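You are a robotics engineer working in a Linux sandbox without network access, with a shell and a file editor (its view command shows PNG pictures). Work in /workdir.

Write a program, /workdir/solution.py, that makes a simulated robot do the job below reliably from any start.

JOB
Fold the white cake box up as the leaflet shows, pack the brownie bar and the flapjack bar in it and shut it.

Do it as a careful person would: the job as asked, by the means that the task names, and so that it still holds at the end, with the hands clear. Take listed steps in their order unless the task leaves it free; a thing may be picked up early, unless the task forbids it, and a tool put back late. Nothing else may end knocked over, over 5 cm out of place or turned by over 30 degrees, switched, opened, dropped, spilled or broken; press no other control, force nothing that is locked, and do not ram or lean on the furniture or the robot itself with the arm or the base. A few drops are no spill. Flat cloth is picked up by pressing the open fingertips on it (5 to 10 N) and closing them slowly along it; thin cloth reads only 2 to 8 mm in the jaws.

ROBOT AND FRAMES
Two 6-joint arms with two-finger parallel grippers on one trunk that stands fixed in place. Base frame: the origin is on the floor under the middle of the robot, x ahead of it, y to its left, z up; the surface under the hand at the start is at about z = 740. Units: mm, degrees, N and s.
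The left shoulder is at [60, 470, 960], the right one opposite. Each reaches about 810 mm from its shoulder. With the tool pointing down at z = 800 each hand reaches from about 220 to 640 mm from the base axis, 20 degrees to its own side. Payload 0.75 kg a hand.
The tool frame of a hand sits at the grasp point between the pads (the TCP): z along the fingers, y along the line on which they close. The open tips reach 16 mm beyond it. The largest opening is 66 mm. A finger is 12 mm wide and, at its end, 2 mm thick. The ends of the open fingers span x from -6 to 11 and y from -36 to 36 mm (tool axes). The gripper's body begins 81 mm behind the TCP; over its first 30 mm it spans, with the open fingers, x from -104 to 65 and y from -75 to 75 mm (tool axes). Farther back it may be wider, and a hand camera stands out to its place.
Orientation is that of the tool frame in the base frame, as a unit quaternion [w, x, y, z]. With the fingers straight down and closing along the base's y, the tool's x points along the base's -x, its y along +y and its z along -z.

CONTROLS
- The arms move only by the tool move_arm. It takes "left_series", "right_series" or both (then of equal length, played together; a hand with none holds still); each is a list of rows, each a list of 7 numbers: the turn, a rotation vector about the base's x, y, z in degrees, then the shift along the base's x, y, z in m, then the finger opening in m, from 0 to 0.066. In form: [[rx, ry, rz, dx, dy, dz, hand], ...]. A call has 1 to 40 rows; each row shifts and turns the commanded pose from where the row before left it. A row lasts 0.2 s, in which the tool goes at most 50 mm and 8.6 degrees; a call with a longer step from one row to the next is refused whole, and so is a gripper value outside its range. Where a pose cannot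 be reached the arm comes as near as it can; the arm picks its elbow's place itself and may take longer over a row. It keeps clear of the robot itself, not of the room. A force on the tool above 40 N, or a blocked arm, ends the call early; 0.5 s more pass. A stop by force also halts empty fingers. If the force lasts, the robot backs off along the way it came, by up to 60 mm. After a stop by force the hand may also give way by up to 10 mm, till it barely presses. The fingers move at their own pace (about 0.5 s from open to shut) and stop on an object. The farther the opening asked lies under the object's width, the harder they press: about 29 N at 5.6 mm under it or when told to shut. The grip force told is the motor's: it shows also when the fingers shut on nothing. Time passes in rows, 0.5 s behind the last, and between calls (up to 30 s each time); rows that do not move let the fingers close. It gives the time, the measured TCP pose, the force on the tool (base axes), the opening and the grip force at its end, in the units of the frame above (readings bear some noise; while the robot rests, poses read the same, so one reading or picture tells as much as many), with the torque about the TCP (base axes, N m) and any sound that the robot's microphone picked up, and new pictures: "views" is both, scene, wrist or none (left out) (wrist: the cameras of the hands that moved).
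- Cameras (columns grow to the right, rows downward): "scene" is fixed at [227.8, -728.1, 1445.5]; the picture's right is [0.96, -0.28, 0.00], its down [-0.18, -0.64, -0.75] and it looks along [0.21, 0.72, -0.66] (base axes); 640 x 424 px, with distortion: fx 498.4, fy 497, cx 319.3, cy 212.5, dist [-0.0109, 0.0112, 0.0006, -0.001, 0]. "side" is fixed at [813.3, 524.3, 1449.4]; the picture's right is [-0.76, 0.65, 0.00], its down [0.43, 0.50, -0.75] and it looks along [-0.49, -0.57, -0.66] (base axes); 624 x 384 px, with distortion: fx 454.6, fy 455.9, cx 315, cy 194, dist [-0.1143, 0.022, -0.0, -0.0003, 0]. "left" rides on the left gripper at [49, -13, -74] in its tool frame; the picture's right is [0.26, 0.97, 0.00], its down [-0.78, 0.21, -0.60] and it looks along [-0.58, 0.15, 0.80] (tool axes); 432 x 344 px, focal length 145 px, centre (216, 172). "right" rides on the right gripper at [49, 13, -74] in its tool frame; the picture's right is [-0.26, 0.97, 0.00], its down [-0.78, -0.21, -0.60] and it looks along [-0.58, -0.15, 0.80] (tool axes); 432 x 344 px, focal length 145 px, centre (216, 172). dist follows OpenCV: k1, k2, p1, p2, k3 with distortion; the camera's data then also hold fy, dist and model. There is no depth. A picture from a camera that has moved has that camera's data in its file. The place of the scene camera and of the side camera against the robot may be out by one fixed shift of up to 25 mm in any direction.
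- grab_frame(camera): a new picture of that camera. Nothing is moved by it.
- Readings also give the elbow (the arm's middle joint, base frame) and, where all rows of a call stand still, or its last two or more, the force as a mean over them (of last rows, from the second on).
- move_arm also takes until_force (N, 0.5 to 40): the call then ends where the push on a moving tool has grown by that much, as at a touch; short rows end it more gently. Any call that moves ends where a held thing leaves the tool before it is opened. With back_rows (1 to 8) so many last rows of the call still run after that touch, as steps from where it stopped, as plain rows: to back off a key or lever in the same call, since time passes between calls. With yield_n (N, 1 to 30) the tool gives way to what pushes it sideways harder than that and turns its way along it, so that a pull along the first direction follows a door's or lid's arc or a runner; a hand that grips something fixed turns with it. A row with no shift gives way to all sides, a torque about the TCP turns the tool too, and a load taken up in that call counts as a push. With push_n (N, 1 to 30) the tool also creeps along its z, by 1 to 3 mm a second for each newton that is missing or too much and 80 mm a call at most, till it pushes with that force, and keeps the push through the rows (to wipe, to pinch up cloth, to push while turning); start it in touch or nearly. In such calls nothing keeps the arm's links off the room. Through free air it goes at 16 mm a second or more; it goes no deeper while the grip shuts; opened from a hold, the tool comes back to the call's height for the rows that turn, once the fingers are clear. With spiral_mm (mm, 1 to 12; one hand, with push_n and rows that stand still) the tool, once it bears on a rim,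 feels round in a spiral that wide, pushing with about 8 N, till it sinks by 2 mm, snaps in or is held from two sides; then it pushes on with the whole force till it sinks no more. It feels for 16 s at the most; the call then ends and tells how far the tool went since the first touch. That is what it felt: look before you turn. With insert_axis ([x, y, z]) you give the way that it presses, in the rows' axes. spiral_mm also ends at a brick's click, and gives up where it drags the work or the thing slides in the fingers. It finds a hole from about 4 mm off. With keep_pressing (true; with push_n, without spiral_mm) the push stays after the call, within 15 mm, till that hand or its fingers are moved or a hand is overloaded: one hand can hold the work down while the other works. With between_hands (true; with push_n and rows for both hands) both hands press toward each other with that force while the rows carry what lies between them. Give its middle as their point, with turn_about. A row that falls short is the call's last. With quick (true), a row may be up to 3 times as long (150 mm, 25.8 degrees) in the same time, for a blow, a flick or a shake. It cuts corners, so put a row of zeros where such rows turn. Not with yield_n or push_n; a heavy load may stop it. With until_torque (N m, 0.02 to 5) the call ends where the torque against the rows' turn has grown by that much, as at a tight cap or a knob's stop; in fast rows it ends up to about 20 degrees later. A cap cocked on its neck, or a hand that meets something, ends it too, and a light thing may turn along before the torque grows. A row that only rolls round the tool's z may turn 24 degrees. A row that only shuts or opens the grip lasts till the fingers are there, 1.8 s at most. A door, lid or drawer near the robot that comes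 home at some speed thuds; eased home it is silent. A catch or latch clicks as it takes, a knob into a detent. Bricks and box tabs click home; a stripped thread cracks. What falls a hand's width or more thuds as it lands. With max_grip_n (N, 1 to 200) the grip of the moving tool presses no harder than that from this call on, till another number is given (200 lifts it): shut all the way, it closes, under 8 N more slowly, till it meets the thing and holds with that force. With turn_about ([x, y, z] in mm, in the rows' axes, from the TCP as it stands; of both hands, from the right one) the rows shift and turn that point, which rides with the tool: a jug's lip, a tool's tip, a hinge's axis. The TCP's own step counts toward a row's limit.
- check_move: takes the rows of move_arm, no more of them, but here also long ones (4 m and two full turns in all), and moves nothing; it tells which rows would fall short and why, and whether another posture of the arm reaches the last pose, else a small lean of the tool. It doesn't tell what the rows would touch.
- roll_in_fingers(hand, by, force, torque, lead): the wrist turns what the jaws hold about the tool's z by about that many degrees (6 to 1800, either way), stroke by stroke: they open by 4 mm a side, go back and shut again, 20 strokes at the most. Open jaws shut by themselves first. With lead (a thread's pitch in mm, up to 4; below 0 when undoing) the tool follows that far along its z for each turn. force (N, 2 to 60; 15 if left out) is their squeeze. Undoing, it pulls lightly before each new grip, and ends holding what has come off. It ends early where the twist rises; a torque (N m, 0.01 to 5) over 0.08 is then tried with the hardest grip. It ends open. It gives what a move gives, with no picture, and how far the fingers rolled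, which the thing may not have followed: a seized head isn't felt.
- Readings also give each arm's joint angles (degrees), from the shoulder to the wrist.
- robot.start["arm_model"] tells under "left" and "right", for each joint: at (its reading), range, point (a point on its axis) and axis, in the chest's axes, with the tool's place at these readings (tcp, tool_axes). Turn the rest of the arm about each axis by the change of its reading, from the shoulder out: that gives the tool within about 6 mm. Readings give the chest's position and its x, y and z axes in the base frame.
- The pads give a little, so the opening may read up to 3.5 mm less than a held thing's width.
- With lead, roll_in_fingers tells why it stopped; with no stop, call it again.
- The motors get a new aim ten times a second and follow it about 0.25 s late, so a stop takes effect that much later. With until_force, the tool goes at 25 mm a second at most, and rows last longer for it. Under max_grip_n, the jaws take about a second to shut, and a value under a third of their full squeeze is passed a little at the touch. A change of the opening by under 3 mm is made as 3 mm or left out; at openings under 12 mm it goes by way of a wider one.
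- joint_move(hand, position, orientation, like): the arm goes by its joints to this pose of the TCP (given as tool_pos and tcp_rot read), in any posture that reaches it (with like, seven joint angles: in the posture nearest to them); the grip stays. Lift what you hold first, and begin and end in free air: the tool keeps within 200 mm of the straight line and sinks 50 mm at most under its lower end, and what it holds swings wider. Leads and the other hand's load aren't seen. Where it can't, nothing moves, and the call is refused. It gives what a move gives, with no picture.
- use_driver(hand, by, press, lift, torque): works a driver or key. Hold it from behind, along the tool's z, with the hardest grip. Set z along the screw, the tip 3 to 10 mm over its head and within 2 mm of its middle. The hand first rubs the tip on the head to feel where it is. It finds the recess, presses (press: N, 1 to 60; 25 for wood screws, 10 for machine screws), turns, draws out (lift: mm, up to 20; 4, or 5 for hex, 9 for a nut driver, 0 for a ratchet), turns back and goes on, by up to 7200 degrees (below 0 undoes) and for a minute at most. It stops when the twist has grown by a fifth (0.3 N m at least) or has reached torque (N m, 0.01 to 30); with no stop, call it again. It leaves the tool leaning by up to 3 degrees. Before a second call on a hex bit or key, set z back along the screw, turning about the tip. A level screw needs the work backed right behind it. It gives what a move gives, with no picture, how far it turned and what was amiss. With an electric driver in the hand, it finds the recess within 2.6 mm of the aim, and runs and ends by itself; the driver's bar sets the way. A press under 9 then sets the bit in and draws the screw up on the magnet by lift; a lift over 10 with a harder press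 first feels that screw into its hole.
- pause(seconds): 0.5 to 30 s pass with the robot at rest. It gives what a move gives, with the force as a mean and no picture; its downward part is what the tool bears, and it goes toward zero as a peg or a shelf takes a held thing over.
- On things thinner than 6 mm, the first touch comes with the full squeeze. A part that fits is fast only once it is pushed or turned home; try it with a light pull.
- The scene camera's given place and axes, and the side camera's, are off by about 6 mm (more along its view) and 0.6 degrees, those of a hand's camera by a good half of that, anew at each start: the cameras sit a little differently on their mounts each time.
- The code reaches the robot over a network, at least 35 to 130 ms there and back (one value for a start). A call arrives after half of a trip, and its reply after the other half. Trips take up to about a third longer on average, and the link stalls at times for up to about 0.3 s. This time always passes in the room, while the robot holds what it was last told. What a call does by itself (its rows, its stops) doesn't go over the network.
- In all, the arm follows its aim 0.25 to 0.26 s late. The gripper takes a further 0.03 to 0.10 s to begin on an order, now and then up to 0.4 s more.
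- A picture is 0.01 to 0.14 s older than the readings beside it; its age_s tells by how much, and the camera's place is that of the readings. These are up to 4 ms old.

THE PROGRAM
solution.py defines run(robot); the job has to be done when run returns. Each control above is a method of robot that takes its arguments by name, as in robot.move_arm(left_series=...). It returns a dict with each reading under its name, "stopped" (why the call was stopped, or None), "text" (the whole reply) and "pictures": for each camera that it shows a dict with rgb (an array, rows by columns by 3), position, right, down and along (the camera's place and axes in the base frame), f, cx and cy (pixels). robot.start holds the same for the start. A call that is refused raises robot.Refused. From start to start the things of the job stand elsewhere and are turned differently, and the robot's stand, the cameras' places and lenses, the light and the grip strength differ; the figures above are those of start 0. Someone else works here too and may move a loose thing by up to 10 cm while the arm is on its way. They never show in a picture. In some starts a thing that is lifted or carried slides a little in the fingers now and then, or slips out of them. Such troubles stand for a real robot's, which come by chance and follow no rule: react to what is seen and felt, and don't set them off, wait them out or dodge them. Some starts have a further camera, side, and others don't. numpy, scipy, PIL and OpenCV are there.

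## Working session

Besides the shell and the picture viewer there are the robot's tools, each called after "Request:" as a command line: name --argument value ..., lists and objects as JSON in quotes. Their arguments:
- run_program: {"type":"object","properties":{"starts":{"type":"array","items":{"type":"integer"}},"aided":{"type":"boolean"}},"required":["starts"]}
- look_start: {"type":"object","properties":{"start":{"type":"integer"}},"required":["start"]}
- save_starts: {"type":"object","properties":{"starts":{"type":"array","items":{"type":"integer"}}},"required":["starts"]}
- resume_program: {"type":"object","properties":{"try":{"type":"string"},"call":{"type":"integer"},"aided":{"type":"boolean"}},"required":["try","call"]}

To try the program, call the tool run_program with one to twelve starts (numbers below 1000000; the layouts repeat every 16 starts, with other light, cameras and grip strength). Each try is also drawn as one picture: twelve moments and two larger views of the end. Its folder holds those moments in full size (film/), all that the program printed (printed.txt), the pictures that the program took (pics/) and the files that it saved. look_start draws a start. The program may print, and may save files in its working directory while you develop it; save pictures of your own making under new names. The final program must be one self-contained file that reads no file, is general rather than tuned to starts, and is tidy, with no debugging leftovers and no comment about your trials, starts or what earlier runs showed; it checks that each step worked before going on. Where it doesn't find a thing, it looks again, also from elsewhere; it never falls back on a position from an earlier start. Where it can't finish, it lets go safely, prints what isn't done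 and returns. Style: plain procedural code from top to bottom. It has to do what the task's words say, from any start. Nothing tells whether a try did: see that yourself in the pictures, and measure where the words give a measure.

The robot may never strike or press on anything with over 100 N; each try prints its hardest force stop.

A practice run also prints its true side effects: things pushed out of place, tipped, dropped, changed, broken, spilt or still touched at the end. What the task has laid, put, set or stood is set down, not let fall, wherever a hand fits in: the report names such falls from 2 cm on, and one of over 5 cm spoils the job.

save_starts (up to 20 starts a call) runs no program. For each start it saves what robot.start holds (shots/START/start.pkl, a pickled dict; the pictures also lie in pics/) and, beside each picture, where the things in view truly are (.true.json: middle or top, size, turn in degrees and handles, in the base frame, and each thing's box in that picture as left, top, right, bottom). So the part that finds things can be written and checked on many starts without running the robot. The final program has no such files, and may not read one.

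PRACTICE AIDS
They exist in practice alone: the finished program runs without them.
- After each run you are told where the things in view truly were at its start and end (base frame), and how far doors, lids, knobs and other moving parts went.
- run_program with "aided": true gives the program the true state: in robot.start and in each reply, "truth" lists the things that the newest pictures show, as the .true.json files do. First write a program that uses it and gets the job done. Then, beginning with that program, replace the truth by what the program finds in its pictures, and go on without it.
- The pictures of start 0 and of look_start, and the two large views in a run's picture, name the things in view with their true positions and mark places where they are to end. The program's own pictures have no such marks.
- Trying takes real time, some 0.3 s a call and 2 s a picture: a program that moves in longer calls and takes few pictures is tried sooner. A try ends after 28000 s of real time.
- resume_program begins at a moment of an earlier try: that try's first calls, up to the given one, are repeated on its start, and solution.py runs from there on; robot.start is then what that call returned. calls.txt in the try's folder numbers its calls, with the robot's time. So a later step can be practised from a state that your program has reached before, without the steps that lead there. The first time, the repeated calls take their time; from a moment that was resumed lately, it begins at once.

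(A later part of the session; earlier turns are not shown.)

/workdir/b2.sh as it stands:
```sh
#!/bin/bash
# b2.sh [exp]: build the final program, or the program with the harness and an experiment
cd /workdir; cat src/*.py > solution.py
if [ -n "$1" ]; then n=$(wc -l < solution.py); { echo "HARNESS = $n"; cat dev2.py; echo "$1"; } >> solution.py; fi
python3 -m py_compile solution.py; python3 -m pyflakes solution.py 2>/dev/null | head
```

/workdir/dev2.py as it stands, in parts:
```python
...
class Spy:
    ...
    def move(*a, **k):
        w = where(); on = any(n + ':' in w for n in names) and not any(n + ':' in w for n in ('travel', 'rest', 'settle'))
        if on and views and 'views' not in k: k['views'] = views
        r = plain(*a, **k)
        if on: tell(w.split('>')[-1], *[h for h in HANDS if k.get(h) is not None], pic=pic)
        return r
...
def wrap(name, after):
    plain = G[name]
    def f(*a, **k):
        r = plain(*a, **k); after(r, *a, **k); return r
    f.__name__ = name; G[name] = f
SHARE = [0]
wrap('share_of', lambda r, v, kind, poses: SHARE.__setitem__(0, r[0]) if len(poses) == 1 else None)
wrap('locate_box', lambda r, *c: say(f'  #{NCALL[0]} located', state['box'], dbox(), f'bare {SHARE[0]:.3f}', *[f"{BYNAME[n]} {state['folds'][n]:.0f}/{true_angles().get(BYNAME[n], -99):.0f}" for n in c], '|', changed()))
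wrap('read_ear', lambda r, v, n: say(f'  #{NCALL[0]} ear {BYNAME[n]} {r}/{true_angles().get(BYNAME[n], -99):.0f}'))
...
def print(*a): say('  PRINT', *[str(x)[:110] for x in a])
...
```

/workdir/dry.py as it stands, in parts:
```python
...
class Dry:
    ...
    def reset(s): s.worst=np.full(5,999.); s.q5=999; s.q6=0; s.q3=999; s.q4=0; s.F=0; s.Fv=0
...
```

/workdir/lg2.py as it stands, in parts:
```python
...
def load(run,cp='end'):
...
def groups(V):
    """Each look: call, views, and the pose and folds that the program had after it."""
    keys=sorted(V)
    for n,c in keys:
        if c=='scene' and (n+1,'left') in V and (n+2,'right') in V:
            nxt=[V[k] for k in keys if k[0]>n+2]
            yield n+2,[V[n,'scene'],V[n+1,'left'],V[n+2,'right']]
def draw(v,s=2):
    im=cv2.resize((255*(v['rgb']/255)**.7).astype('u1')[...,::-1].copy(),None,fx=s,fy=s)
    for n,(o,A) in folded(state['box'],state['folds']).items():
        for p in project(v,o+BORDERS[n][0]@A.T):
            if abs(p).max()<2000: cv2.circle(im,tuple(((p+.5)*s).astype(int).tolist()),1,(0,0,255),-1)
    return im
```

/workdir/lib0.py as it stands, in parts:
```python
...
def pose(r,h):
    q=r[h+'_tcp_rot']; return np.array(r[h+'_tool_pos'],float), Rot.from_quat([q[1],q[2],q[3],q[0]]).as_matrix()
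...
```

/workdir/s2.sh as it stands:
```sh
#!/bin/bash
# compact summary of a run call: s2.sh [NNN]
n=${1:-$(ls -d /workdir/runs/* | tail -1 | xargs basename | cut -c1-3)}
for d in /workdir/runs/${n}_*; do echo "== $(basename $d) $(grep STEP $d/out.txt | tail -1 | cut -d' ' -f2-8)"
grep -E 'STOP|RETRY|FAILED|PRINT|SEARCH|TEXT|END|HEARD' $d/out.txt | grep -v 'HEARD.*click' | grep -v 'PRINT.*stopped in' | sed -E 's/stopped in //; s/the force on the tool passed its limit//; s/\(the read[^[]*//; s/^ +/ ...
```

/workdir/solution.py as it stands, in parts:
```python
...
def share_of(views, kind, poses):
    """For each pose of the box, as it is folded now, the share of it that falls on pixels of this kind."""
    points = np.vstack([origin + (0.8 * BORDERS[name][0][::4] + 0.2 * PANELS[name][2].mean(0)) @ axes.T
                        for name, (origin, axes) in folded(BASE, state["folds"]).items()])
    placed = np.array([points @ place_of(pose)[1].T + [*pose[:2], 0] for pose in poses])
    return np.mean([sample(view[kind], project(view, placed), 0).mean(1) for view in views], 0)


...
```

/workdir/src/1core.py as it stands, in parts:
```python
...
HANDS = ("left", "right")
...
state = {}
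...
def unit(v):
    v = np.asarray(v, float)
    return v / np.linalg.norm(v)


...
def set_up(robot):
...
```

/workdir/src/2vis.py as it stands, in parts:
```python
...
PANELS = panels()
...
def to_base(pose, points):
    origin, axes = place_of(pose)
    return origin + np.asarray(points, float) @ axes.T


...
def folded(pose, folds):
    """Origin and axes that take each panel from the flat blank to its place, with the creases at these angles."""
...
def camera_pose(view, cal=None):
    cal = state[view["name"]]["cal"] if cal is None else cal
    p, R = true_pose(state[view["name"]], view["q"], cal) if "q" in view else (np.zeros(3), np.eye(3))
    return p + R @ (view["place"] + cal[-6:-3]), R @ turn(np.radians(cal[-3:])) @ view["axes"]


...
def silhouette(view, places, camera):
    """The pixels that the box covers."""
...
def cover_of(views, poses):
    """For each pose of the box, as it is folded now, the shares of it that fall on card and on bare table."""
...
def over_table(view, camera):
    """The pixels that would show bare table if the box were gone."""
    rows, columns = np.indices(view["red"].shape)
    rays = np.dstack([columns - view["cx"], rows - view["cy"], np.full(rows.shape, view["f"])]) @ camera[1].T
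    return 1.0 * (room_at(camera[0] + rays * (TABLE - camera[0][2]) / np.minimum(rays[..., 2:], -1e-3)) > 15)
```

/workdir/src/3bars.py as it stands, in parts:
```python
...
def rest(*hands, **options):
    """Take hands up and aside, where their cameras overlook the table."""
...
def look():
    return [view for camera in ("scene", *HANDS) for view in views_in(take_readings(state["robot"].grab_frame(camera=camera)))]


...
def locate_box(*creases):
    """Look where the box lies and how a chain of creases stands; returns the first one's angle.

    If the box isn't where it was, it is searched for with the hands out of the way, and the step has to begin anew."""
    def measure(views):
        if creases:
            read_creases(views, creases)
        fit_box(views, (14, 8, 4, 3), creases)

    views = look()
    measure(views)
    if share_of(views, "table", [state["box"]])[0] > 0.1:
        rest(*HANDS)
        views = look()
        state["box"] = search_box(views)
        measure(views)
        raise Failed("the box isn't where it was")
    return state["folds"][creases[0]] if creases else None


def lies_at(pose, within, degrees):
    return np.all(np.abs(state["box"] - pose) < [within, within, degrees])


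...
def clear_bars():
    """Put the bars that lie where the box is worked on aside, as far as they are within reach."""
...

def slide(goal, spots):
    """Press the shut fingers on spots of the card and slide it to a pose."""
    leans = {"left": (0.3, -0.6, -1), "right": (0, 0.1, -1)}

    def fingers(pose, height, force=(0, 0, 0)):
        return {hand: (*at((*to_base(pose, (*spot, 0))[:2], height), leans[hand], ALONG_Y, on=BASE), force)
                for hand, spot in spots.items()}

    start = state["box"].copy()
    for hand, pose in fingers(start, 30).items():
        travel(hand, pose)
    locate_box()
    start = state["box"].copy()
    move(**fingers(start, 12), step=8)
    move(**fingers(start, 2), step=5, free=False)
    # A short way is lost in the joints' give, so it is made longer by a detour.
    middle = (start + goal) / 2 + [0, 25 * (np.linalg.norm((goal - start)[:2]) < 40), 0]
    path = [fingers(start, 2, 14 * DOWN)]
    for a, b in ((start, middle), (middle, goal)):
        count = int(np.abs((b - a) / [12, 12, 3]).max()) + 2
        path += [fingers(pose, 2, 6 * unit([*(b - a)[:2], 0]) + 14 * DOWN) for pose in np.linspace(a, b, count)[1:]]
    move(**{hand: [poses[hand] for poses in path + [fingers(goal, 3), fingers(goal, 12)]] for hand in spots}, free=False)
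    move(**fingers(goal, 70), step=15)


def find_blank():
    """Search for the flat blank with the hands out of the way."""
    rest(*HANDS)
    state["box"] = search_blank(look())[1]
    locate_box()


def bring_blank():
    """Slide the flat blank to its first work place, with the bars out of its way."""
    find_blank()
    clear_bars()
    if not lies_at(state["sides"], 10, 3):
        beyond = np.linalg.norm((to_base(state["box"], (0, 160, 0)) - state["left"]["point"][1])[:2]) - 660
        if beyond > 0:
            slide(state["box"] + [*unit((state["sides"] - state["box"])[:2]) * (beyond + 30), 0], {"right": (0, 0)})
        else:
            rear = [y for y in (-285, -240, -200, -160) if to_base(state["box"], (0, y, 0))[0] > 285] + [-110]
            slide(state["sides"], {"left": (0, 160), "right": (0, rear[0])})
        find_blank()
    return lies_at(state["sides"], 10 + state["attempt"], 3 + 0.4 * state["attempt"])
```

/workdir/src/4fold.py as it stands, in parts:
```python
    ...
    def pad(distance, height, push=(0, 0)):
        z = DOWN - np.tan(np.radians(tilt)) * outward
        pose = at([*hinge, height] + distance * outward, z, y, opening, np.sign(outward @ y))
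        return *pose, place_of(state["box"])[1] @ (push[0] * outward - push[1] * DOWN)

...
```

```bash
cd /workdir && python3 - <<'E'
import re
p='src/3bars.py'; s=open(p).read()
s=s.replace('''    views = look()
    measure(views)
    if share_of(views, "table", [state["box"]])[0] > 0.1:
        rest(*HANDS)
''','''    views = look()
    measure(views)
    covers = [cover_of([view], [state["box"]]) for view in views]
    if np.median([table / (card + table + 0.05) for card, table in covers]) > 0.05 + 0.02 * state["attempt"]:
        rest(*HANDS)
''')
a=s.index('def find_blank():')
s=s[:a]+'''def bring_blank():
    """Slide the flat blank to its first work place, with the bars out of its way."""
    clear_bars()
    locate_box()
    if not lies_at(state["sides"], 10, 3):
        box = state["box"]
        spots = [(0, y) for y in range(165, -286, -15) if to_base(box, (0, y, 0))[0] > min(285, box[0] - 1)]
        beyond = np.linalg.norm((to_base(box, (*spots[0], 0)) - state["left"]["point"][1])[:2]) - 660
        if beyond > 0:
            slide(box + [*unit((state["sides"] - box)[:2]) * (beyond + 30), 0], {"right": (0, 0)})
        else:
            slide(state["sides"], {"left": spots[0], "right": spots[-1]})
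        rest(*HANDS)
        locate_box()
    return lies_at(state["sides"], 10 + state["attempt"], 3 + 0.4 * state["attempt"])
'''
s=s.replace('''for hand in spots}, free=False)
    move(**fingers(goal, 70), step=15)
''','''for hand in spots}, free=False)
    state["box"] = goal.copy()
    move(**fingers(goal, 70), step=15)
''')
open(p,'w').write(s)
p='dev2.py'; s=open(p).read()
s=s.replace('''wrap('share_of', lambda r, v, kind, poses: SHARE.__setitem__(0, r[0]) if len(poses) == 1 else None)''','''wrap('cover_of', lambda r, v, poses: SHARE.append(r[1][0] / (r[0][0] + r[1][0] + 0.05)) if len(poses) == 1 else None)''').replace("{SHARE[0]:.3f}","{np.median(SHARE[-3:]):.3f}")
open(p,'w').write(s)
E
cat > d4.py <<'E'
exec(open('d2.py').read().split('for dx,dy')[0])
import json
for s in range(16):
    t=json.load(open(glob.glob(f'shots/{s}/pics/*scene.true.json')[0])); t=t['things'] if isinstance(t,dict) else t
    b=[a for a in t if a['name']=='white cake box'][0]; pose=np.r_[b['centre'][:2],(b['yaw']+360)%360-180]
    robot=dry.Dry(globals()); set_up(robot); rest(*HANDS); state['sides']=np.array([390.,-100,0]); state['box']=pose.copy(); out=[]
    for k in range(3):
        try: robot.reset(); ok=bring_blank(); out.append(f'hands {robot.worst[0]:.0f} plate {robot.worst[1]:.0f} q3 {robot.q3:.0f} q5 {robot.q5:.0f}')
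        except Failed as e: out.append(str(e)); break
        if ok: break
    print(s,pose,out)
E
python3 d4.py
```

```text
0 [415. -58.  19.] ['hands 331 plate 80 q3 87 q5 9']
1 [371. -75.  26.] ['hands 312 plate 18 q3 90 q5 4']
2 [ 419. -128.   23.] ['hands 258 plate 74 q3 84 q5 7']
3 [361. -89.  17.] ['hands 306 plate 32 q3 104 q5 4']
4 [449. -41. -30.] ['hands 353 plate 51 q3 80 q5 10']
5 [ 409. -111.    5.] ['hands 288 plate 110 q3 102 q5 10']
6 [ 420. -283.  -39.] ['hands 321 plate 141 q3 87 q5 38', 'hands 229 plate 37 q3 64 q5 10']
7 [ 342. -123.   28.] ['hands 230 plate 5 q3 95 q5 4']
8 [ 388. -192.   15.] ['hands 204 plate 65 q3 91 q5 9']
9 [292. -20.  29.] ['hands 196 plate 11 q3 62 q5 5']
10 [425. -81.  -4.] ['hands 324 plate 110 q3 99 q5 10']
11 [358. -59. -22.] ['hands 251 plate 35 q3 104 q5 10']
12 [ 343. -166.  -20.] ['hands 226 plate 31 q3 87 q5 10']
13 [ 364. -102.  -24.] ['hands 250 plate 36 q3 94 q5 10']
14 [ 395. -107.  -20.] ['hands 293 plate 42 q3 90 q5 10']
15 [448. -91.   2.] ['hands 316 plate 110 q3 97 q5 10']
```

```bash
cd /workdir && cat dry.py
```

```text
# offline kinematic stand-in for the robot, with a rough clearance model
import pickle,sys,numpy as np
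def hand_balls(p,R,w):
    B=[]
    for s in(-1,1):
        for z,r in((13,3),(5,6),(-8,9),(-25,13),(-45,17),(-68,21)): B.append((3,s*(w/2+r),z,r))
    for y in range(-60,61,20): B.append((0,y,-97,20))
    for y in(-14,14): B+=[(50,y,-84,19),(30,y,-100,16),(-92,y,-115,22),(-60,y,-115,16)]
    for z in(-125,-160,-200): B.append((0,0,z,36))
    B=np.array(B,float); return p+B[:,:3]@R.T,B[:,3]
def balls(g,hand,q=None,w=None):
    arm=g['state'][hand]; q=arm['q'] if q is None else q; p,R=g['true_pose'](arm,q); P=g['forward'](arm,q)[2]
    c,r=hand_balls(p,R,arm['opening'] if w is None else w); t=np.linspace(0,1,7)[:,None]
    return np.vstack([c,P[2]+t*(P[4]-P[2])]),np.r_[r,np.full(7,36.)]
def gap(a,b): return (np.linalg.norm(a[0][:,None]-b[0][None],axis=2)-a[1][:,None]-b[1][None]).min()
def room(b):
    c,r=b; body=np.arange(len(r))>=12
    plate=(np.hypot(np.maximum(c[:,0]-190,0),np.maximum(c[:,2]-835,0))-r).min()
    leaf=(np.maximum((545-c[:,0])*.81+(c[:,2]-740)*.59,c[:,2]-1005)-r).min()
    return plate,leaf,(c[body,2]-740-r[body]).min()
class Dry:
    class Refused(Exception): pass
    def __init__(s,g,st=10):
        s.g=g; s.start=pickle.load(open(f'/workdir/shots/{st}/start.pkl','rb')); s.q=None; s.t=0; s.reset(); s.extra=None
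    def reset(s): s.worst=np.full(5,999.); s.q5=999; s.q6=0; s.q3=999; s.q4=0; s.F=0; s.Fv=0
    def report(s,tag):
        print(f'{tag:28s} t={s.t:.0f} hands {s.worst[0]:.0f} plate {s.worst[1]:.0f} leaf {s.worst[2]:.0f} table {s.worst[3]:.0f} extra {s.worst[4]:.0f} q3>{s.q3:.0f} |q4|<{s.q4:.0f} q5>{s.q5:.0f} |q6|<{s.q6:.0f} F {s.F:.0f} {s.Fv}'); s.reset()
    def move_arm(s,left_series=None,right_series=None,**k):
        g=s.g; S=g['state']
        if s.q is None: s.q={h:S[h]['aim'].copy() for h in g['HANDS']}; s.w={h:66. for h in g['HANDS']}
        ser={h:v for h,v in(('left',left_series),('right',right_series)) if v}; n=len(list(ser.values())[0]); s.t+=n*.2+.6; assert n<=40
        cmd={h:g['forward'](S[h],s.q[h])[:2] for h in ser}
        for i in range(n):
            for h,rows in ser.items():
                r=np.array(rows[i]); assert np.linalg.norm(r[:3])<=8.6 and np.linalg.norm(r[3:6])<=.05
                q0=s.q[h].copy(); cmd[h]=(cmd[h][0]+r[3:6]*1000,g['turn'](np.radians(r[:3]))@cmd[h][1]); s.q[h],e=g['inverse'](S[h],*cmd[h],s.q[h]); s.w[h]=r[6]*1000
                p,R,P,A=g['forward'](S[h],s.q[h]); J=np.vstack([np.cross(A,p-P).T/1000,A.T]); tq=g['gravity'](S[h],s.q[h])
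                F=np.linalg.solve(J.T,-np.sign(s.q[h]-q0)*np.radians([0.18,0.45+0.1*abs(tq[1]),0.55,0.2,0.27,0.25])*g['STIFFNESS'])[:3]
                if p[2]<800 and np.linalg.norm(F)>s.F: s.F=np.linalg.norm(F); s.Fv=F.round()
                if e>1: print("SHORT",h,e)
                d=np.degrees(s.q[h]); s.q5=min(s.q5,d[4]); s.q6=max(s.q6,abs(d[5])); s.q3=min(s.q3,d[2]); s.q4=max(s.q4,abs(d[3]))
            b={h:balls(g,h,s.q[h],s.w[h]) for h in s.q}
            for h in ser: s.worst=np.minimum(s.worst,[gap(b['left'],b['right']),*room(b[h]),s.extra(b[h]) if s.extra else 999])
        return s.reply()
    def reply(s):
        g=s.g; r={'stopped':None,'text':'','pictures':{}}
        for h in s.q:
            p,R=g['forward'](g['state'][h],s.q[h])[:2]; x,y,z,w=g['Rotation'].from_matrix(R).as_quat()
            r.update({h+'_tool_pos':p,h+'_tcp_rot':[w,x,y,z],h+'_joint angles':np.insert(np.degrees(s.q[h]),2,0),h+'_width':s.w[h],h+'_wrist_force':[0,0,0],h+'_grip_force':0})
        return r
    def pause(s,seconds): s.t+=seconds; return s.reply()
    def grab_frame(s,camera): return {'pictures':{}}
```

```bash
cd /workdir && cat > d5.py <<'E'
exec(open('d2.py').read().split('for dx,dy')[0])
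import json
src=open('src/3bars.py').read(); a=src.index('def slide'); 
m0=move
def move(**k):
    r=m0(**k)
    for h in HANDS:
        d=np.degrees(state[h]['q']); W[h]=min(W[h],d[4])
    return r
for lean in ['(0.3, -0.6, -1)','(0.1, -0.4, -1)','(0, -0.3, -1)', '(0.3, -0.3, -1)']:
  exec(src[a:].replace('(0.3, -0.6, -1)',lean)); row=[]
  for s in (0,1,3,4,6,7,8,9,12,15):
    t=json.load(open(glob.glob(f'shots/{s}/pics/*scene.true.json')[0])); t=t['things'] if isinstance(t,dict) else t
    b=[a for a in t if a['name']=='white cake box'][0]; pose=np.r_[b['centre'][:2],(b['yaw']+360)%360-180]; W={'left':99,'right':99}
    robot=dry.Dry(globals()); set_up(robot); rest(*HANDS); state['sides']=np.array([390.,-100,0]); state['box']=pose.copy(); out=[]; robot.reset()
    for k in range(3):
        try: ok=bring_blank()
        except Failed as e: out.append(str(e)); break
        if ok: break
    row.append(f'{s}: pl {robot.worst[1]:.0f} q3 {robot.q3:.0f} q5 {robot.q5:.0f} L{W["left"]:.0f} R{W["right"]:.0f} {out or ""}')
  print(lean,*row,sep='\n  ')
E
python3 d5.py
```

```text
(0.3, -0.6, -1)
  0: pl 80 q3 87 q5 9 L9 R34 
  1: pl 18 q3 90 q5 4 L4 R34 
  3: pl 32 q3 104 q5 4 L4 R34 
  4: pl 51 q3 80 q5 10 L11 R25 
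  6: pl 37 q3 64 q5 10 L11 R25 
  7: pl 5 q3 95 q5 4 L4 R34 
  8: pl 65 q3 91 q5 9 L11 R34 
  9: pl 11 q3 62 q5 5 L5 R34 
  12: pl 31 q3 87 q5 10 L11 R22 
  15: pl 110 q3 97 q5 10 L11 R34 
(0.1, -0.4, -1)
  0: pl 96 q3 87 q5 22 L22 R34 
  1: pl 33 q3 90 q5 17 L17 R34 
  3: pl 47 q3 91 q5 19 L19 R34 
  4: pl 51 q3 63 q5 25 L29 R25 
  6: pl 37 q3 39 q5 25 L29 R25 
  7: pl 20 q3 81 q5 25 L25 R34 
  8: pl 80 q3 77 q5 28 L29 R34 
  9: pl 27 q3 36 q5 26 L26 R34 
  12: pl 31 q3 72 q5 22 L29 R22 
  15: pl 125 q3 83 q5 28 L29 R34 
(0, -0.3, -1)
  0: pl 106 q3 82 q5 32 L34 R34 
  1: pl 43 q3 82 q5 29 L29 R34 
  3: pl 57 q3 82 q5 31 L31 R34 
  4: pl 51 q3 49 q5 25 L41 R25 
  6: pl 141 q3 87 q5 38 L70 R38 ["the left hand can't reach [503.  -4. 865.]"]
  7: pl 30 q3 71 q5 32 L37 R34 
  8: pl 90 q3 67 q5 32 L41 R34 
  9: pl 36 q3 81 q5 38 L38 R40 ["the left hand can't reach [394. -95. 757.]"]
  12: pl 31 q3 61 q5 22 L41 R22 
  15: pl 135 q3 73 q5 32 L41 R34 
(0.3, -0.3, -1)
  0: pl 79 q3 87 q5 15 L15 R34 
  1: pl 16 q3 90 q5 14 L15 R34 
  3: pl 30 q3 94 q5 15 L16 R34 
  4: pl 51 q3 71 q5 21 L22 R25 
  6: pl 37 q3 48 q5 21 L22 R25 
  7: pl 3 q3 83 q5 26 L27 R34 
  8: pl 63 q3 78 q5 21 L22 R34 
  9: pl 10 q3 38 q5 27 L27 R34 
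  12: pl 31 q3 75 q5 21 L22 R22 
  15: pl 108 q3 87 q5 21 L22 R34 
```

```bash
cd /workdir && sed -i 's/"left": (0.3, -0.6, -1), "right": (0, 0.1, -1)/"left": (0.1, -0.45, -1), "right": (0, 0.1, -1)/' src/3bars.py && python3 d4.py | cut -c1-120 && ./b2.sh 'def run(robot): go(robot)'
```

```text
0 [415. -58.  19.] ['hands 318 plate 96 q3 87 q5 21']
1 [371. -75.  26.] ['hands 295 plate 34 q3 90 q5 15']
2 [ 419. -128.   23.] ['hands 245 plate 89 q3 84 q5 25']
3 [361. -89.  17.] ['hands 290 plate 48 q3 93 q5 17']
4 [449. -41. -30.] ['hands 352 plate 51 q3 65 q5 25']
5 [ 409. -111.    5.] ['hands 278 plate 125 q3 91 q5 25']
6 [ 420. -283.  -39.] ['hands 321 plate 141 q3 87 q5 38', 'hands 225 plate 37 q3 43 q5 25']
7 [ 342. -123.   28.] ['hands 211 plate 21 q3 83 q5 22']
8 [ 388. -192.   15.] ['hands 190 plate 80 q3 79 q5 26']
9 [292. -20.  29.] ['hands 188 plate 27 q3 42 q5 23']
10 [425. -81.  -4.] ['hands 317 plate 125 q3 88 q5 26']
11 [358. -59. -22.] ['hands 247 plate 35 q3 93 q5 26']
12 [ 343. -166.  -20.] ['hands 218 plate 31 q3 74 q5 22']
13 [ 364. -102.  -24.] ['hands 247 plate 36 q3 82 q5 25']
14 [ 395. -107.  -20.] ['hands 288 plate 42 q3 77 q5 22']
15 [448. -91.   2.] ['hands 309 plate 125 q3 84 q5 26']
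```

Request:
run_program --starts '[9,7,1,12]' --aided true

```text
start 9: the program ran to its end; ended at 1124 s after 601 calls; force stops 0; side effects: none; picture: runs/065_start9/film.png
truly, at the start (base frame, mm): white cake box middle [292.0, -20.0, 741.0], turned -151.0 degrees; brownie bar middle [293.0, 217.0, 749.0], turned 57.0 degrees; white cake box inside top [293.0, -22.0, 743.0], turned -151.0 degrees; flapjack bar middle [421.0, 198.0, 749.0], turned 5.0 degrees; white cake box back wall middle [347.0, -119.0, 741.0], turned to -0.0 degrees (shut 90.0, open 0.0); white cake box right side middle [198.0, -73.0, 741.0], turned to -0.0 degrees (shut 90.0, open 0.0); white cake box right back ear middle [253.0, -171.0, 741.0], turned to 0.0 degrees (shut 90.0, open 0.0); white cake box left side middle [386.0, 33.0, 741.0], turned to -0.0 degrees (shut 90.0, open 0.0); white cake box front wall middle [236.0, 79.0, 741.0], turned to -0.0 degrees (shut 90.0, open 0.0); white cake box left back ear middle [441.0, -65.0, 741.0], turned to 0.0 degrees (shut 90.0, open 0.0); white cake box right front ear middle [142.0, 25.0, 741.0], turned to -0.0 degrees (shut 90.0, open 0.0); white cake box wall top middle [221.0, 105.0, 741.0], turned to -0.0 degrees (shut 90.0, open 0.0); white cake box left front ear middle [330.0, 131.0, 741.0], turned to -0.0 degrees (shut 90.0, open 0.0); white cake box lid middle [401.0, -213.0, 741.0], turned to 0.0 degrees (shut 90.0, open 0.0); white cake box inner wall middle [207.0, 130.0, 741.0], turned to -0.0 degrees (shut 90.0, open 0.0); white cake box right lid wing middle [317.0, -264.0, 741.0], turned to 0.0 degrees (shut 90.0, open 0.0)
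truly, at the end (base frame, mm): white cake box middle [397.0, 102.0, 741.0], turned 180.0 degrees; brownie bar middle [399.0, 124.0, 752.0], turned 89.0 degrees; white cake box inside top [397.0, 100.0, 743.0], turned 180.0 degrees; flapjack bar middle [398.0, 60.0, 752.0], turned -90.0 degrees; white cake box wall top middle [397.0, 185.0, 795.0], turned to 88.3 degrees (shut 90.0, open 0.0); white cake box right front ear middle [345.0, 185.0, 768.0], turned to 89.6 degrees (shut 90.0, open 0.0); white cake box lid flap middle [397.0, 177.0, 776.0], turned to 88.2 degrees (shut 90.0, open 0.0); white cake box front wall middle [397.0, 188.0, 768.0], turned to 89.5 degrees (shut 90.0, open 0.0); white cake box inner wall middle [397.0, 181.0, 769.0], turned to 90.9 degrees (shut 90.0, open 0.0); white cake box left front ear middle [449.0, 185.0, 768.0], turned to 89.6 degrees (shut 90.0, open 0.0); white cake box lid middle [397.0, 94.0, 796.0], turned to 91.3 degrees (shut 90.0, open 0.0); white cake box right lid wing middle [321.0, 98.0, 776.0], turned to 94.2 degrees (shut 90.0, open 0.0); white cake box right side middle [315.0, 102.0, 768.0], turned to 89.6 degrees (shut 90.0, open 0.0); white cake box left lid wing middle [470.0, 98.0, 776.0], turned to 99.5 degrees (shut 90.0, open 0.0); white cake box left side middle [478.0, 101.0, 768.0], turned to 90.2 degrees (shut 90.0, open 0.0); white cake box right back ear middle [344.0, 18.0, 768.0], turned to 89.5 degrees (shut 90.0, open 0.0)
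truly, parts that move: white cake box back wall turns from 90 (shut) to 0 (open) degrees: -0 at the start, -0.5 to 90.5 on the way, 87.6 at the end; white cake box right side turns from 90 (shut) to 0 (open) degrees: -0 at the start, -0 to 156 on the way, 89.6 at the end; white cake box right back ear turns from 90 (shut) to 0 (open) degrees: 0 at the start, -62.6 to 148.3 on the way, 89.5 at the end; white cake box left side turns from 90 (shut) to 0 (open) degrees: -0 at the start, -0 to 157.9 on the way, 90.2 at the end; white cake box front wall turns from 90 (shut) to 0 (open) degrees: -0 at the start, -0.1 to 90.6 on the way, 89.5 at the end; white cake box left back ear turns from 90 (shut) to 0 (open) degrees: 0 at the start, -68.3 to 151.8 on the way, 89.5 at the end; white cake box right front ear turns from 90 (shut) to 0 (open) degrees: -0 at the start, -62.7 to 151.4 on the way, 89.6 at the end; white cake box wall top turns from 90 (shut) to 0 (open) degrees: -0 at the start, -0 to 97.3 on the way, 88.3 at the end

start 7: the program ran to its end; ended at 901 s after 492 calls; force stops 0; side effects: none; picture: runs/065_start7/film.png
truly, at the start (base frame, mm): white cake box middle [342.0, -123.0, 741.0], turned -152.0 degrees; brownie bar middle [281.0, 208.0, 749.0], turned -78.0 degrees; white cake box inside top [343.0, -124.0, 743.0], turned -152.0 degrees; flapjack bar middle [452.0, 204.0, 749.0], turned 167.0 degrees; white cake box left front ear middle [386.0, 27.0, 741.0], turned to -0.0 degrees (shut 90.0, open 0.0); white cake box right side middle [246.0, -173.0, 741.0], turned to -0.0 degrees (shut 90.0, open 0.0); white cake box inner wall middle [262.0, 30.0, 741.0], turned to -0.0 degrees (shut 90.0, open 0.0);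 white cake box back wall middle [394.0, -223.0, 741.0], turned to -0.0 degrees (shut 90.0, open 0.0); white cake box wall top middle [276.0, 4.0, 741.0], turned to -0.0 degrees (shut 90.0, open 0.0); white cake box right back ear middle [298.0, -273.0, 741.0], turned to 0.0 degrees (shut 90.0, open 0.0); white cake box front wall middle [289.0, -22.0, 741.0], turned to -0.0 degrees (shut 90.0, open 0.0); white cake box left side middle [438.0, -73.0, 741.0], turned to -0.0 degrees (shut 90.0, open 0.0); white cake box right front ear middle [194.0, -73.0, 741.0], turned to -0.0 degrees (shut 90.0, open 0.0); white cake box left back ear middle [490.0, -173.0, 741.0], turned to 0.0 degrees (shut 90.0, open 0.0); white cake box lid middle [444.0, -319.0, 741.0], turned to 0.0 degrees (shut 90.0, open 0.0); white cake box right lid wing middle [359.0, -367.0, 741.0], turned to 0.0 degrees (shut 90.0, open 0.0)
truly, at the end (base frame, mm): white cake box middle [394.0, -33.0, 742.0], turned 180.0 degrees; brownie bar middle [428.0, 331.0, 749.0], turned -90.0 degrees; white cake box inside top [394.0, -35.0, 743.0], turned 180.0 degrees; flapjack bar middle [544.0, 300.0, 749.0], turned 91.0 degrees; white cake box right lid wing middle [296.0, -258.0, 742.0], turned to 0.0 degrees (shut 90.0, open 0.0); white cake box lid middle [394.0, -254.0, 741.0], turned to 0.0 degrees (shut 90.0, open 0.0); white cake box lid flap middle [394.0, -358.0, 742.0], turned to 0.0 degrees (shut 90.0, open 0.0); white cake box right back ear middle [342.0, -119.0, 768.0], turned to 85.1 degrees (shut 90.0, open 0.0); white cake box left lid wing middle [491.0, -258.0, 742.0], turned to 0.0 degrees (shut 90.0, open 0.0); white cake box back wall middle [394.0, -146.0, 741.0], turned to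 -0.0 degrees (shut 90.0, open 0.0); white cake box left back ear middle [446.0, -118.0, 768.0], turned to 87.5 degrees (shut 90.0, open 0.0); white cake box wall top middle [395.0, 50.0, 795.0], turned to 89.6 degrees (shut 90.0, open 0.0); white cake box right front ear middle [343.0, 50.0, 768.0], turned to 89.6 degrees (shut 90.0, open 0.0); white cake box front wall middle [395.0, 54.0, 768.0], turned to 89.5 degrees (shut 90.0, open 0.0); white cake box inner wall middle [395.0, 47.0, 768.0], turned to 89.6 degrees (shut 90.0, open 0.0); white cake box right side middle [313.0, -33.0, 768.0], turned to 90.2 degrees (shut 90.0, open 0.0)
truly, parts that move: white cake box left front ear turns from 90 (shut) to 0 (open) degrees: -0 at the start, -71.8 to 152.3 on the way, 89.6 at the end; white cake box right side turns from 90 (shut) to 0 (open) degrees: -0 at the start, -0 to 158.3 on the way, 90.2 at the end; white cake box inner wall turns from 90 (shut) to 0 (open) degrees: -0 at the start, -0 to 113.1 on the way, 89.6 at the end; white cake box back wall turns from 90 (shut) to 0 (open) degrees: -0 at the start, -1.1 to 0.1 on the way, -0 at the end; white cake box wall top turns from 90 (shut) to 0 (open) degrees: -0 at the start, -0 to 97.7 on the way, 89.6 at the end; white cake box right back ear turns from 90 (shut) to 0 (open) degrees: 0 at the start, -69.8 to 148.6 on the way, 85.1 at the end; white cake box front wall turns from 90 (shut) to 0 (open) degrees: -0 at the start, -0.1 to 90.6 on the way, 89.5 at the end; white cake box left side turns from 90 (shut) to 0 (open) degrees: -0 at the start, -0 to 158.9 on the way, 90.2 at the end

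start 1: the program ran to its end; ended at 1041 s after 552 calls; force stops 0; side effects: none; picture: runs/065_start1/film.png
truly, at the start (base frame, mm): white cake box middle [371.0, -75.0, 741.0], turned -154.0 degrees; brownie bar middle [486.0, 333.0, 749.0], turned 47.0 degrees; white cake box inside top [372.0, -77.0, 743.0], turned -154.0 degrees; flapjack bar middle [413.0, 185.0, 749.0], turned 79.0 degrees; white cake box left front ear middle [419.0, 73.0, 741.0], turned to -0.0 degrees (shut 90.0, open 0.0); white cake box inner wall middle [296.0, 80.0, 741.0], turned to -0.0 degrees (shut 90.0, open 0.0); white cake box wall top middle [309.0, 53.0, 741.0], turned to -0.0 degrees (shut 90.0, open 0.0); white cake box front wall middle [322.0, 27.0, 741.0], turned to -0.0 degrees (shut 90.0, open 0.0); white cake box right side middle [274.0, -122.0, 741.0], turned to -0.0 degrees (shut 90.0, open 0.0); white cake box right front ear middle [225.0, -21.0, 741.0], turned to -0.0 degrees (shut 90.0, open 0.0); white cake box right back ear middle [323.0, -224.0, 741.0], turned to 0.0 degrees (shut 90.0, open 0.0); white cake box left side middle [468.0, -28.0, 741.0], turned to -0.0 degrees (shut 90.0, open 0.0); white cake box back wall middle [420.0, -177.0, 741.0], turned to -0.0 degrees (shut 90.0, open 0.0); white cake box left back ear middle [517.0, -130.0, 741.0], turned to 0.0 degrees (shut 90.0, open 0.0); white cake box right lid wing middle [381.0, -320.0, 741.0], turned to 0.0 degrees (shut 90.0, open 0.0); white cake box lid middle [467.0, -275.0, 741.0], turned to 0.0 degrees (shut 90.0, open 0.0)
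truly, at the end (base frame, mm): white cake box middle [394.0, 95.0, 741.0], turned 179.0 degrees; brownie bar middle [395.0, 113.0, 752.0], turned 89.0 degrees; white cake box inside top [394.0, 94.0, 743.0], turned 179.0 degrees; flapjack bar middle [395.0, 45.0, 752.0], turned 90.0 degrees; white cake box wall top middle [395.0, 179.0, 794.0], turned to 91.1 degrees (shut 90.0, open 0.0); white cake box right front ear middle [343.0, 180.0, 768.0], turned to 89.6 degrees (shut 90.0, open 0.0); white cake box front wall middle [395.0, 182.0, 768.0], turned to 89.5 degrees (shut 90.0, open 0.0); white cake box inner wall middle [395.0, 175.0, 768.0], turned to 88.2 degrees (shut 90.0, open 0.0); white cake box lid flap middle [395.0, 170.0, 766.0], turned to 85.3 degrees (shut 90.0, open 0.0); white cake box left front ear middle [447.0, 178.0, 768.0], turned to 89.6 degrees (shut 90.0, open 0.0); white cake box lid middle [394.0, 88.0, 791.0], turned to 94.5 degrees (shut 90.0, open 0.0); white cake box right side middle [312.0, 97.0, 768.0], turned to 89.7 degrees (shut 90.0, open 0.0); white cake box right lid wing middle [318.0, 92.0, 770.0], turned to 92.8 degrees (shut 90.0, open 0.0); white cake box left lid wing middle [467.0, 89.0, 771.0], turned to 100.5 degrees (shut 90.0, open 0.0); white cake box left side middle [475.0, 94.0, 768.0], turned to 90.5 degrees (shut 90.0, open 0.0); white cake box right back ear middle [340.0, 13.0, 768.0], turned to 89.5 degrees (shut 90.0, open 0.0)
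truly, parts that move: white cake box left front ear turns from 90 (shut) to 0 (open) degrees: -0 at the start, -69 to 150.7 on the way, 89.6 at the end; white cake box inner wall turns from 90 (shut) to 0 (open) degrees: -0 at the start, -0 to 110.7 on the way, 88.2 at the end; white cake box wall top turns from 90 (shut) to 0 (open) degrees: -0 at the start, -0.1 to 97.8 on the way, 91.1 at the end; white cake box front wall turns from 90 (shut) to 0 (open) degrees: -0 at the start, -0.1 to 90.6 on the way, 89.5 at the end; white cake box right side turns from 90 (shut) to 0 (open) degrees: -0 at the start, -0 to 157.1 on the way, 89.7 at the end; white cake box right front ear turns from 90 (shut) to 0 (open) degrees: -0 at the start, -65.9 to 147.7 on the way, 89.6 at the end; white cake box right back ear turns from 90 (shut) to 0 (open) degrees: 0 at the start, -65.9 to 147.3 on the way, 89.5 at the end; white cake box left side turns from 90 (shut) to 0 (open) degrees: -0 at the start, -0 to 158.1 on the way, 90.5 at the end

start 12: the program ran to its end; ended at 1074 s after 581 calls; force stops 0; side effects: none; picture: runs/065_start12/film.png
truly, at the start (base frame, mm): white cake box middle [343.0, -166.0, 741.0], turned 160.0 degrees; brownie bar middle [322.0, 100.0, 749.0], turned -9.0 degrees; white cake box inside top [342.0, -167.0, 743.0], turned 160.0 degrees; flapjack bar middle [525.0, 177.0, 749.0], turned 114.0 degrees; white cake box left side middle [445.0, -203.0, 741.0], turned to -0.0 degrees (shut 90.0, open 0.0); white cake box back wall middle [304.0, -272.0, 741.0], turned to -0.0 degrees (shut 90.0, open 0.0); white cake box left back ear middle [406.0, -308.0, 741.0], turned to 0.0 degrees (shut 90.0, open 0.0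); white cake box front wall middle [382.0, -59.0, 741.0], turned to -0.0 degrees (shut 90.0, open 0.0); white cake box right side middle [241.0, -129.0, 741.0], turned to -0.0 degrees (shut 90.0, open 0.0); white cake box left front ear middle [483.0, -97.0, 741.0], turned to -0.0 degrees (shut 90.0, open 0.0); white cake box right back ear middle [203.0, -234.0, 741.0], turned to 0.0 degrees (shut 90.0, open 0.0); white cake box wall top middle [392.0, -31.0, 741.0], turned to -0.0 degrees (shut 90.0, open 0.0); white cake box right front ear middle [280.0, -23.0, 741.0], turned to -0.0 degrees (shut 90.0, open 0.0); white cake box inner wall middle [402.0, -3.0, 741.0], turned to -0.0 degrees (shut 90.0, open 0.0); white cake box lid middle [267.0, -374.0, 741.0], turned to 0.0 degrees (shut 90.0, open 0.0); white cake box left lid wing middle [358.0, -410.0, 741.0], turned to 0.0 degrees (shut 90.0, open 0.0)
truly, at the end (base frame, mm): white cake box middle [395.0, 105.0, 741.0], turned 179.0 degrees; brownie bar middle [398.0, 130.0, 752.0], turned 89.0 degrees; white cake box inside top [395.0, 103.0, 743.0], turned 179.0 degrees; flapjack bar middle [396.0, 65.0, 752.0], turned 89.0 degrees; white cake box wall top middle [397.0, 188.0, 795.0], turned to 88.4 degrees (shut 90.0, open 0.0); white cake box right front ear middle [344.0, 189.0, 768.0], turned to 89.6 degrees (shut 90.0, open 0.0); white cake box front wall middle [397.0, 192.0, 768.0], turned to 89.5 degrees (shut 90.0, open 0.0); white cake box inner wall middle [396.0, 185.0, 769.0], turned to 90.8 degrees (shut 90.0, open 0.0); white cake box lid flap middle [396.0, 180.0, 770.0], turned to 86.5 degrees (shut 90.0, open 0.0); white cake box left front ear middle [449.0, 187.0, 768.0], turned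 to 89.6 degrees (shut 90.0, open 0.0); white cake box lid middle [395.0, 98.0, 793.0], turned to 93.2 degrees (shut 90.0, open 0.0); white cake box right lid wing middle [319.0, 103.0, 773.0], turned to 94.6 degrees (shut 90.0, open 0.0); white cake box right side middle [313.0, 107.0, 768.0], turned to 90.1 degrees (shut 90.0, open 0.0); white cake box left lid wing middle [468.0, 99.0, 773.0], turned to 100.1 degrees (shut 90.0, open 0.0); white cake box left side middle [476.0, 103.0, 768.0], turned to 89.6 degrees (shut 90.0, open 0.0); white cake box right back ear middle [341.0, 23.0, 768.0], turned to 89.5 degrees (shut 90.0, open 0.0)
truly, parts that move: white cake box left side turns from 90 (shut) to 0 (open) degrees: -0 at the start, -0 to 152.9 on the way, 89.6 at the end; white cake box back wall turns from 90 (shut) to 0 (open) degrees: -0 at the start, -0.3 to 90.5 on the way, 87.7 at the end; white cake box left back ear turns from 90 (shut) to 0 (open) degrees: 0 at the start, -51.1 to 149.4 on the way, 89.5 at the end; white cake box front wall turns from 90 (shut) to 0 (open) degrees: -0 at the start, -0.1 to 90.6 on the way, 89.5 at the end; white cake box right side turns from 90 (shut) to 0 (open) degrees: -0 at the start, -0 to 154.8 on the way, 90.1 at the end; white cake box left front ear turns from 90 (shut) to 0 (open) degrees: -0 at the start, -51.2 to 150.8 on the way, 89.6 at the end; white cake box right back ear turns from 90 (shut) to 0 (open) degrees: 0 at the start, -58.6 to 149.4 on the way, 89.5 at the end; white cake box wall top turns from 90 (shut) to 0 (open) degrees: -0 at the start, -0 to 98.1 on the way, 88.4 at the end
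```

```bash
cd /workdir; ./s2.sh 065; tail -32 runs/065_start7/out.txt | cut -c1-190
```

```text
== 065_start1 28 shut ok call 552 t=1039 cpu=4
RETRY bring_blank 1
SEARCH [396.3  91.4  -0.2] -> [400.3  99.4  -0.2]
PRINT Cut short: the box isn't where it was
RETRY shut 1
END RS=90 LS=90 RFE=90 LFE=90 RBE=90 LBE=90 FW=90 WT=91 IW=88 BW=41 LID=94 RW=93 LW=100 LF=85 [ 1. 18. 12.] [  2. -50.  12.]
== 065_start12 28 shut ok call 581 t=1073 cpu=2
RETRY bring_blank 1
RETRY lift_flap RW 1
RETRY lift_flap RW 2
END RS=90 LS=90 RFE=90 LFE=90 RBE=90 LBE=88 FW=90 WT=88 IW=91 BW=41 LID=93 RW=95 LW=100 LF=86 [ 3. 25. 12.] [  2. -40.  12.]
== 065_start7 16 roll_front FAILED call 488 t=891 cpu=10
RETRY bring_blank 1
RETRY roll_front 1
RETRY roll_front 2
RETRY roll_front 3
RETRY roll_front 4
RETRY roll_front 5
RETRY roll_front 6
STEP 16 roll_front FAILED call 488 t=891 cpu=10 peak 35 l roll_front:1138>seat_tabs:1167 | 
END RS=90 LS=90 RFE=90 LFE=90 RBE=85 LBE=88 FW=90 WT=90 IW=90 BW=0 LID=-0 RW=0 LW=0 LF=0 [ 34. 364.   9.] [150. 333.   9.]
== 065_start9 28 shut ok call 601 t=1122 cpu=2
RETRY bring_blank 1
RETRY lift_flap RW 1
RETRY lift_flap LW 1
END RS=90 LS=90 RFE=90 LFE=90 RBE=90 LBE=90 FW=90 WT=88 IW=91 BW=41 LID=91 RW=94 LW=100 LF=88 [ 2. 22. 12.] [  1. -42.  12.]
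  #316 located [393.3 -29.    1.5] dbox [-2.3  1.   0.5] bare 0.000 FW 54/90 WT 60/90 IW 90/90 | 
  #329 grip seat_tabs:1154 11.50 29.20
  #331 grip seat_tabs:1160 8.80 12.50
  #342 located [393.6 -29.6   1.3] dbox [-2.6  0.6 -0.3] bare 0.000 FW 54/90 WT 90/90 IW 90/90 | 
  RETRY roll_front 2
  #345 located [393.4 -29.6   1.4] dbox [-2.4  0.6 -0.4] bare 0.000 FW 54/90 WT 60/90 IW 90/90 | 
  #358 grip seat_tabs:1154 11.20 29.40
  #360 grip seat_tabs:1160 8.80 12.90
  #371 located [394.2 -30.5   1.1] dbox [-2.2  1.5 -0.1] bare 0.000 FW 54/90 WT 60/90 IW 90/89 | 
  RETRY roll_front 3
  #374 located [394.2 -30.5   1.1] dbox [-2.2  1.5 -0.1] bare 0.000 FW 54/90 WT 60/90 IW 90/89 | 
  #387 grip seat_tabs:1154 11.40 28.70
  #389 grip seat_tabs:1160 8.80 12.90
  #400 located [395.3 -31.3   0.7] dbox [-3.3  1.3  0.3] bare 0.000 FW 54/90 WT 90/90 IW 90/89 | 
  RETRY roll_front 4
  #403 located [395.4 -31.3   0.7] dbox [-3.4  1.3  0.3] bare 0.000 FW 54/90 WT 90/90 IW 90/89 | 
  #416 grip seat_tabs:1154 11.10 29.20
  #418 grip seat_tabs:1160 8.80 12.80
  #429 located [395.7 -32.6   0.4] dbox [-2.7  0.6 -0.4] bare 0.000 FW 60/90 WT 90/90 IW 90/90 | 
  RETRY roll_front 5
  #432 located [395.7 -32.6   0.4] dbox [-2.7  0.6 -0.4] bare 0.000 FW 54/90 WT 90/90 IW 90/90 | 
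  #445 grip seat_tabs:1154 11.40 28.30
  #447 grip seat_tabs:1160 8.80 12.40
  #458 located [395.9 -33.    0.2] dbox [-1.9  1.  -0.2] bare 0.000 FW 54/90 WT 90/90 IW 90/89 | 
  RETRY roll_front 6
  #461 located [396.  -33.    0.2] dbox [-2.   1.  -0.2] bare 0.000 FW 54/90 WT 60/90 IW 90/89 | 
  #474 grip seat_tabs:1154 11.20 28.90
  #476 grip seat_tabs:1160 8.80 12.50
  #487 located [397.  -33.8  -0.2] dbox [-3.   0.8  0.2] bare 0.000 FW 54/90 WT 60/90 IW 90/90 | 
STEP 16 roll_front FAILED call 488 t=891 cpu=10 peak 35 l roll_front:1138>seat_tabs:1167 | 
  #490 grip back_off:1367 0.00 20.50
END RS=90 LS=90 RFE=90 LFE=90 RBE=85 LBE=88 FW=90 WT=90 IW=90 BW=0 LID=-0 RW=0 LW=0 LF=0 [ 34. 364.   9.] [150. 333.   9.]
```

```bash
cd /workdir && cat > t11.py <<'E'
exec(open('lg2.py').read())
V=load(sys.argv[1]); rows=[]
for n in map(int,sys.argv[2:]):
    vs=[vs for m,vs in groups(V) if m==n][0]; nxt=[V[k] for k in sorted(V) if k[0]>n]
    state['folds']=(nxt or vs)[0]['folds']; state['box']=(nxt or vs)[0]['est']; print(state['box'],vs[0]['box'],vs[0]['ang'],{k:round(a) for k,a in state['folds'].items()})
    ims=[]
    for v in vs:
        ot=over_table(v,camera_pose(v))>0
        v['rgb'][v['table']]*=[.6,1,.6]; v['rgb'][v['pale']&ot]*=[.8,.8,1]; im=draw(v,1.2); ims.append(np.pad(im,((0,520-im.shape[0]),(0,0),(0,0))))
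    rows.append(np.hstack(ims))
cv2.imwrite('v/a.png',np.vstack(rows))
E
python3 t11.py 065_start7 342
```

```text
[393.6 -29.6   1.3] [391. -29.   1.] {'RS': 90.2, 'LS': 90.2, 'RFE': 89.6, 'LFE': 89.6, 'RBE': 85.2, 'LBE': 87.7, 'FW': 89.5, 'WT': 89.6, 'IW': 89.6, 'BW': 0.0, 'LID': -0.0, 'LW': 0.0} {('side', -1): 90, ('side', 1): 93, ('ear', -1, -1): 85, ('ear', -1, 1): 85, ('ear', 1, -1): 85, ('ear', 1, 1): 90, 'inner': 90, 'front': 54, 'top': 90}
```

View /workdir/v/a.png

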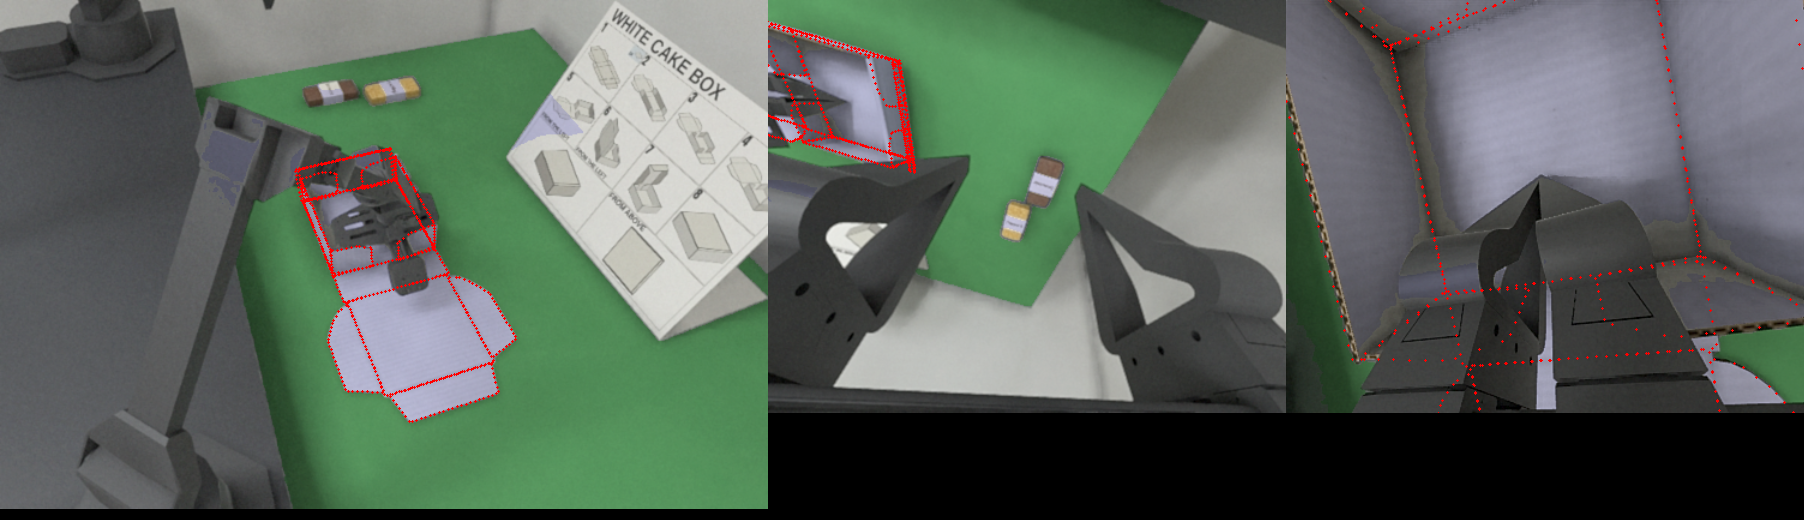

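```bash
cd /workdir && cat > t14.py <<'E'
exec(open('lg2.py').read())
V=load(sys.argv[1]); n=int(sys.argv[2]); creases=('front','top','inner')
vs=[vs for m,vs in groups(V) if m==n][0]; state['folds']=vs[0]['folds']; state['box']=vs[0]['est']; moving=set(creases); ims=[]
for view in vs:
    camera=camera_pose(view); t0=folded(state['box'],state['folds'])
    still = silhouette(view, {panel: t0[panel] for panel in PANELS if panel not in moving}, camera)
    evidence = (view["pale"] * over_table(view, camera) - view["table"] * 1.0) * (1 - cv2.dilate(still, np.ones((5, 5))))
    origin, axes = t0[creases[0]]
    pixel = np.linalg.norm(origin + axes @ PANELS[creases[0]][2].mean(0) - camera[0]) / view["f"]
    out=[]
    for a in ((90,90,90),(54,90,90),(54,60,90),(72,90,90)):
        pl=folded(state['box'],{**state['folds'],**dict(zip(creases,a))}); S=silhouette(view,{p:pl[p] for p in moving},camera)
        out.append(round(pixel**2*(evidence*S).sum()))
    print(view['name'],pixel,out); im=np.dstack([evidence*100+128,S*80+evidence*50+50,still*100]); ims.append(np.pad(im,((0,424-im.shape[0]),(0,0),(0,0))))
cv2.imwrite('v/a.png',np.hstack(ims))
E
python3 t14.py 065_start7 342
```

```text
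scene 1.9976570769295887 [76, 519, 583, 347]
left 2.7413946415314716 [0, 0, 0, 0]
right 1.0176421663501187 [86, 86, 86, 86][ WARN:0@2.130] global loadsave.cpp:1063 imwrite_ Unsupported depth image for selected encoder is fallbacked to CV_8U.
```

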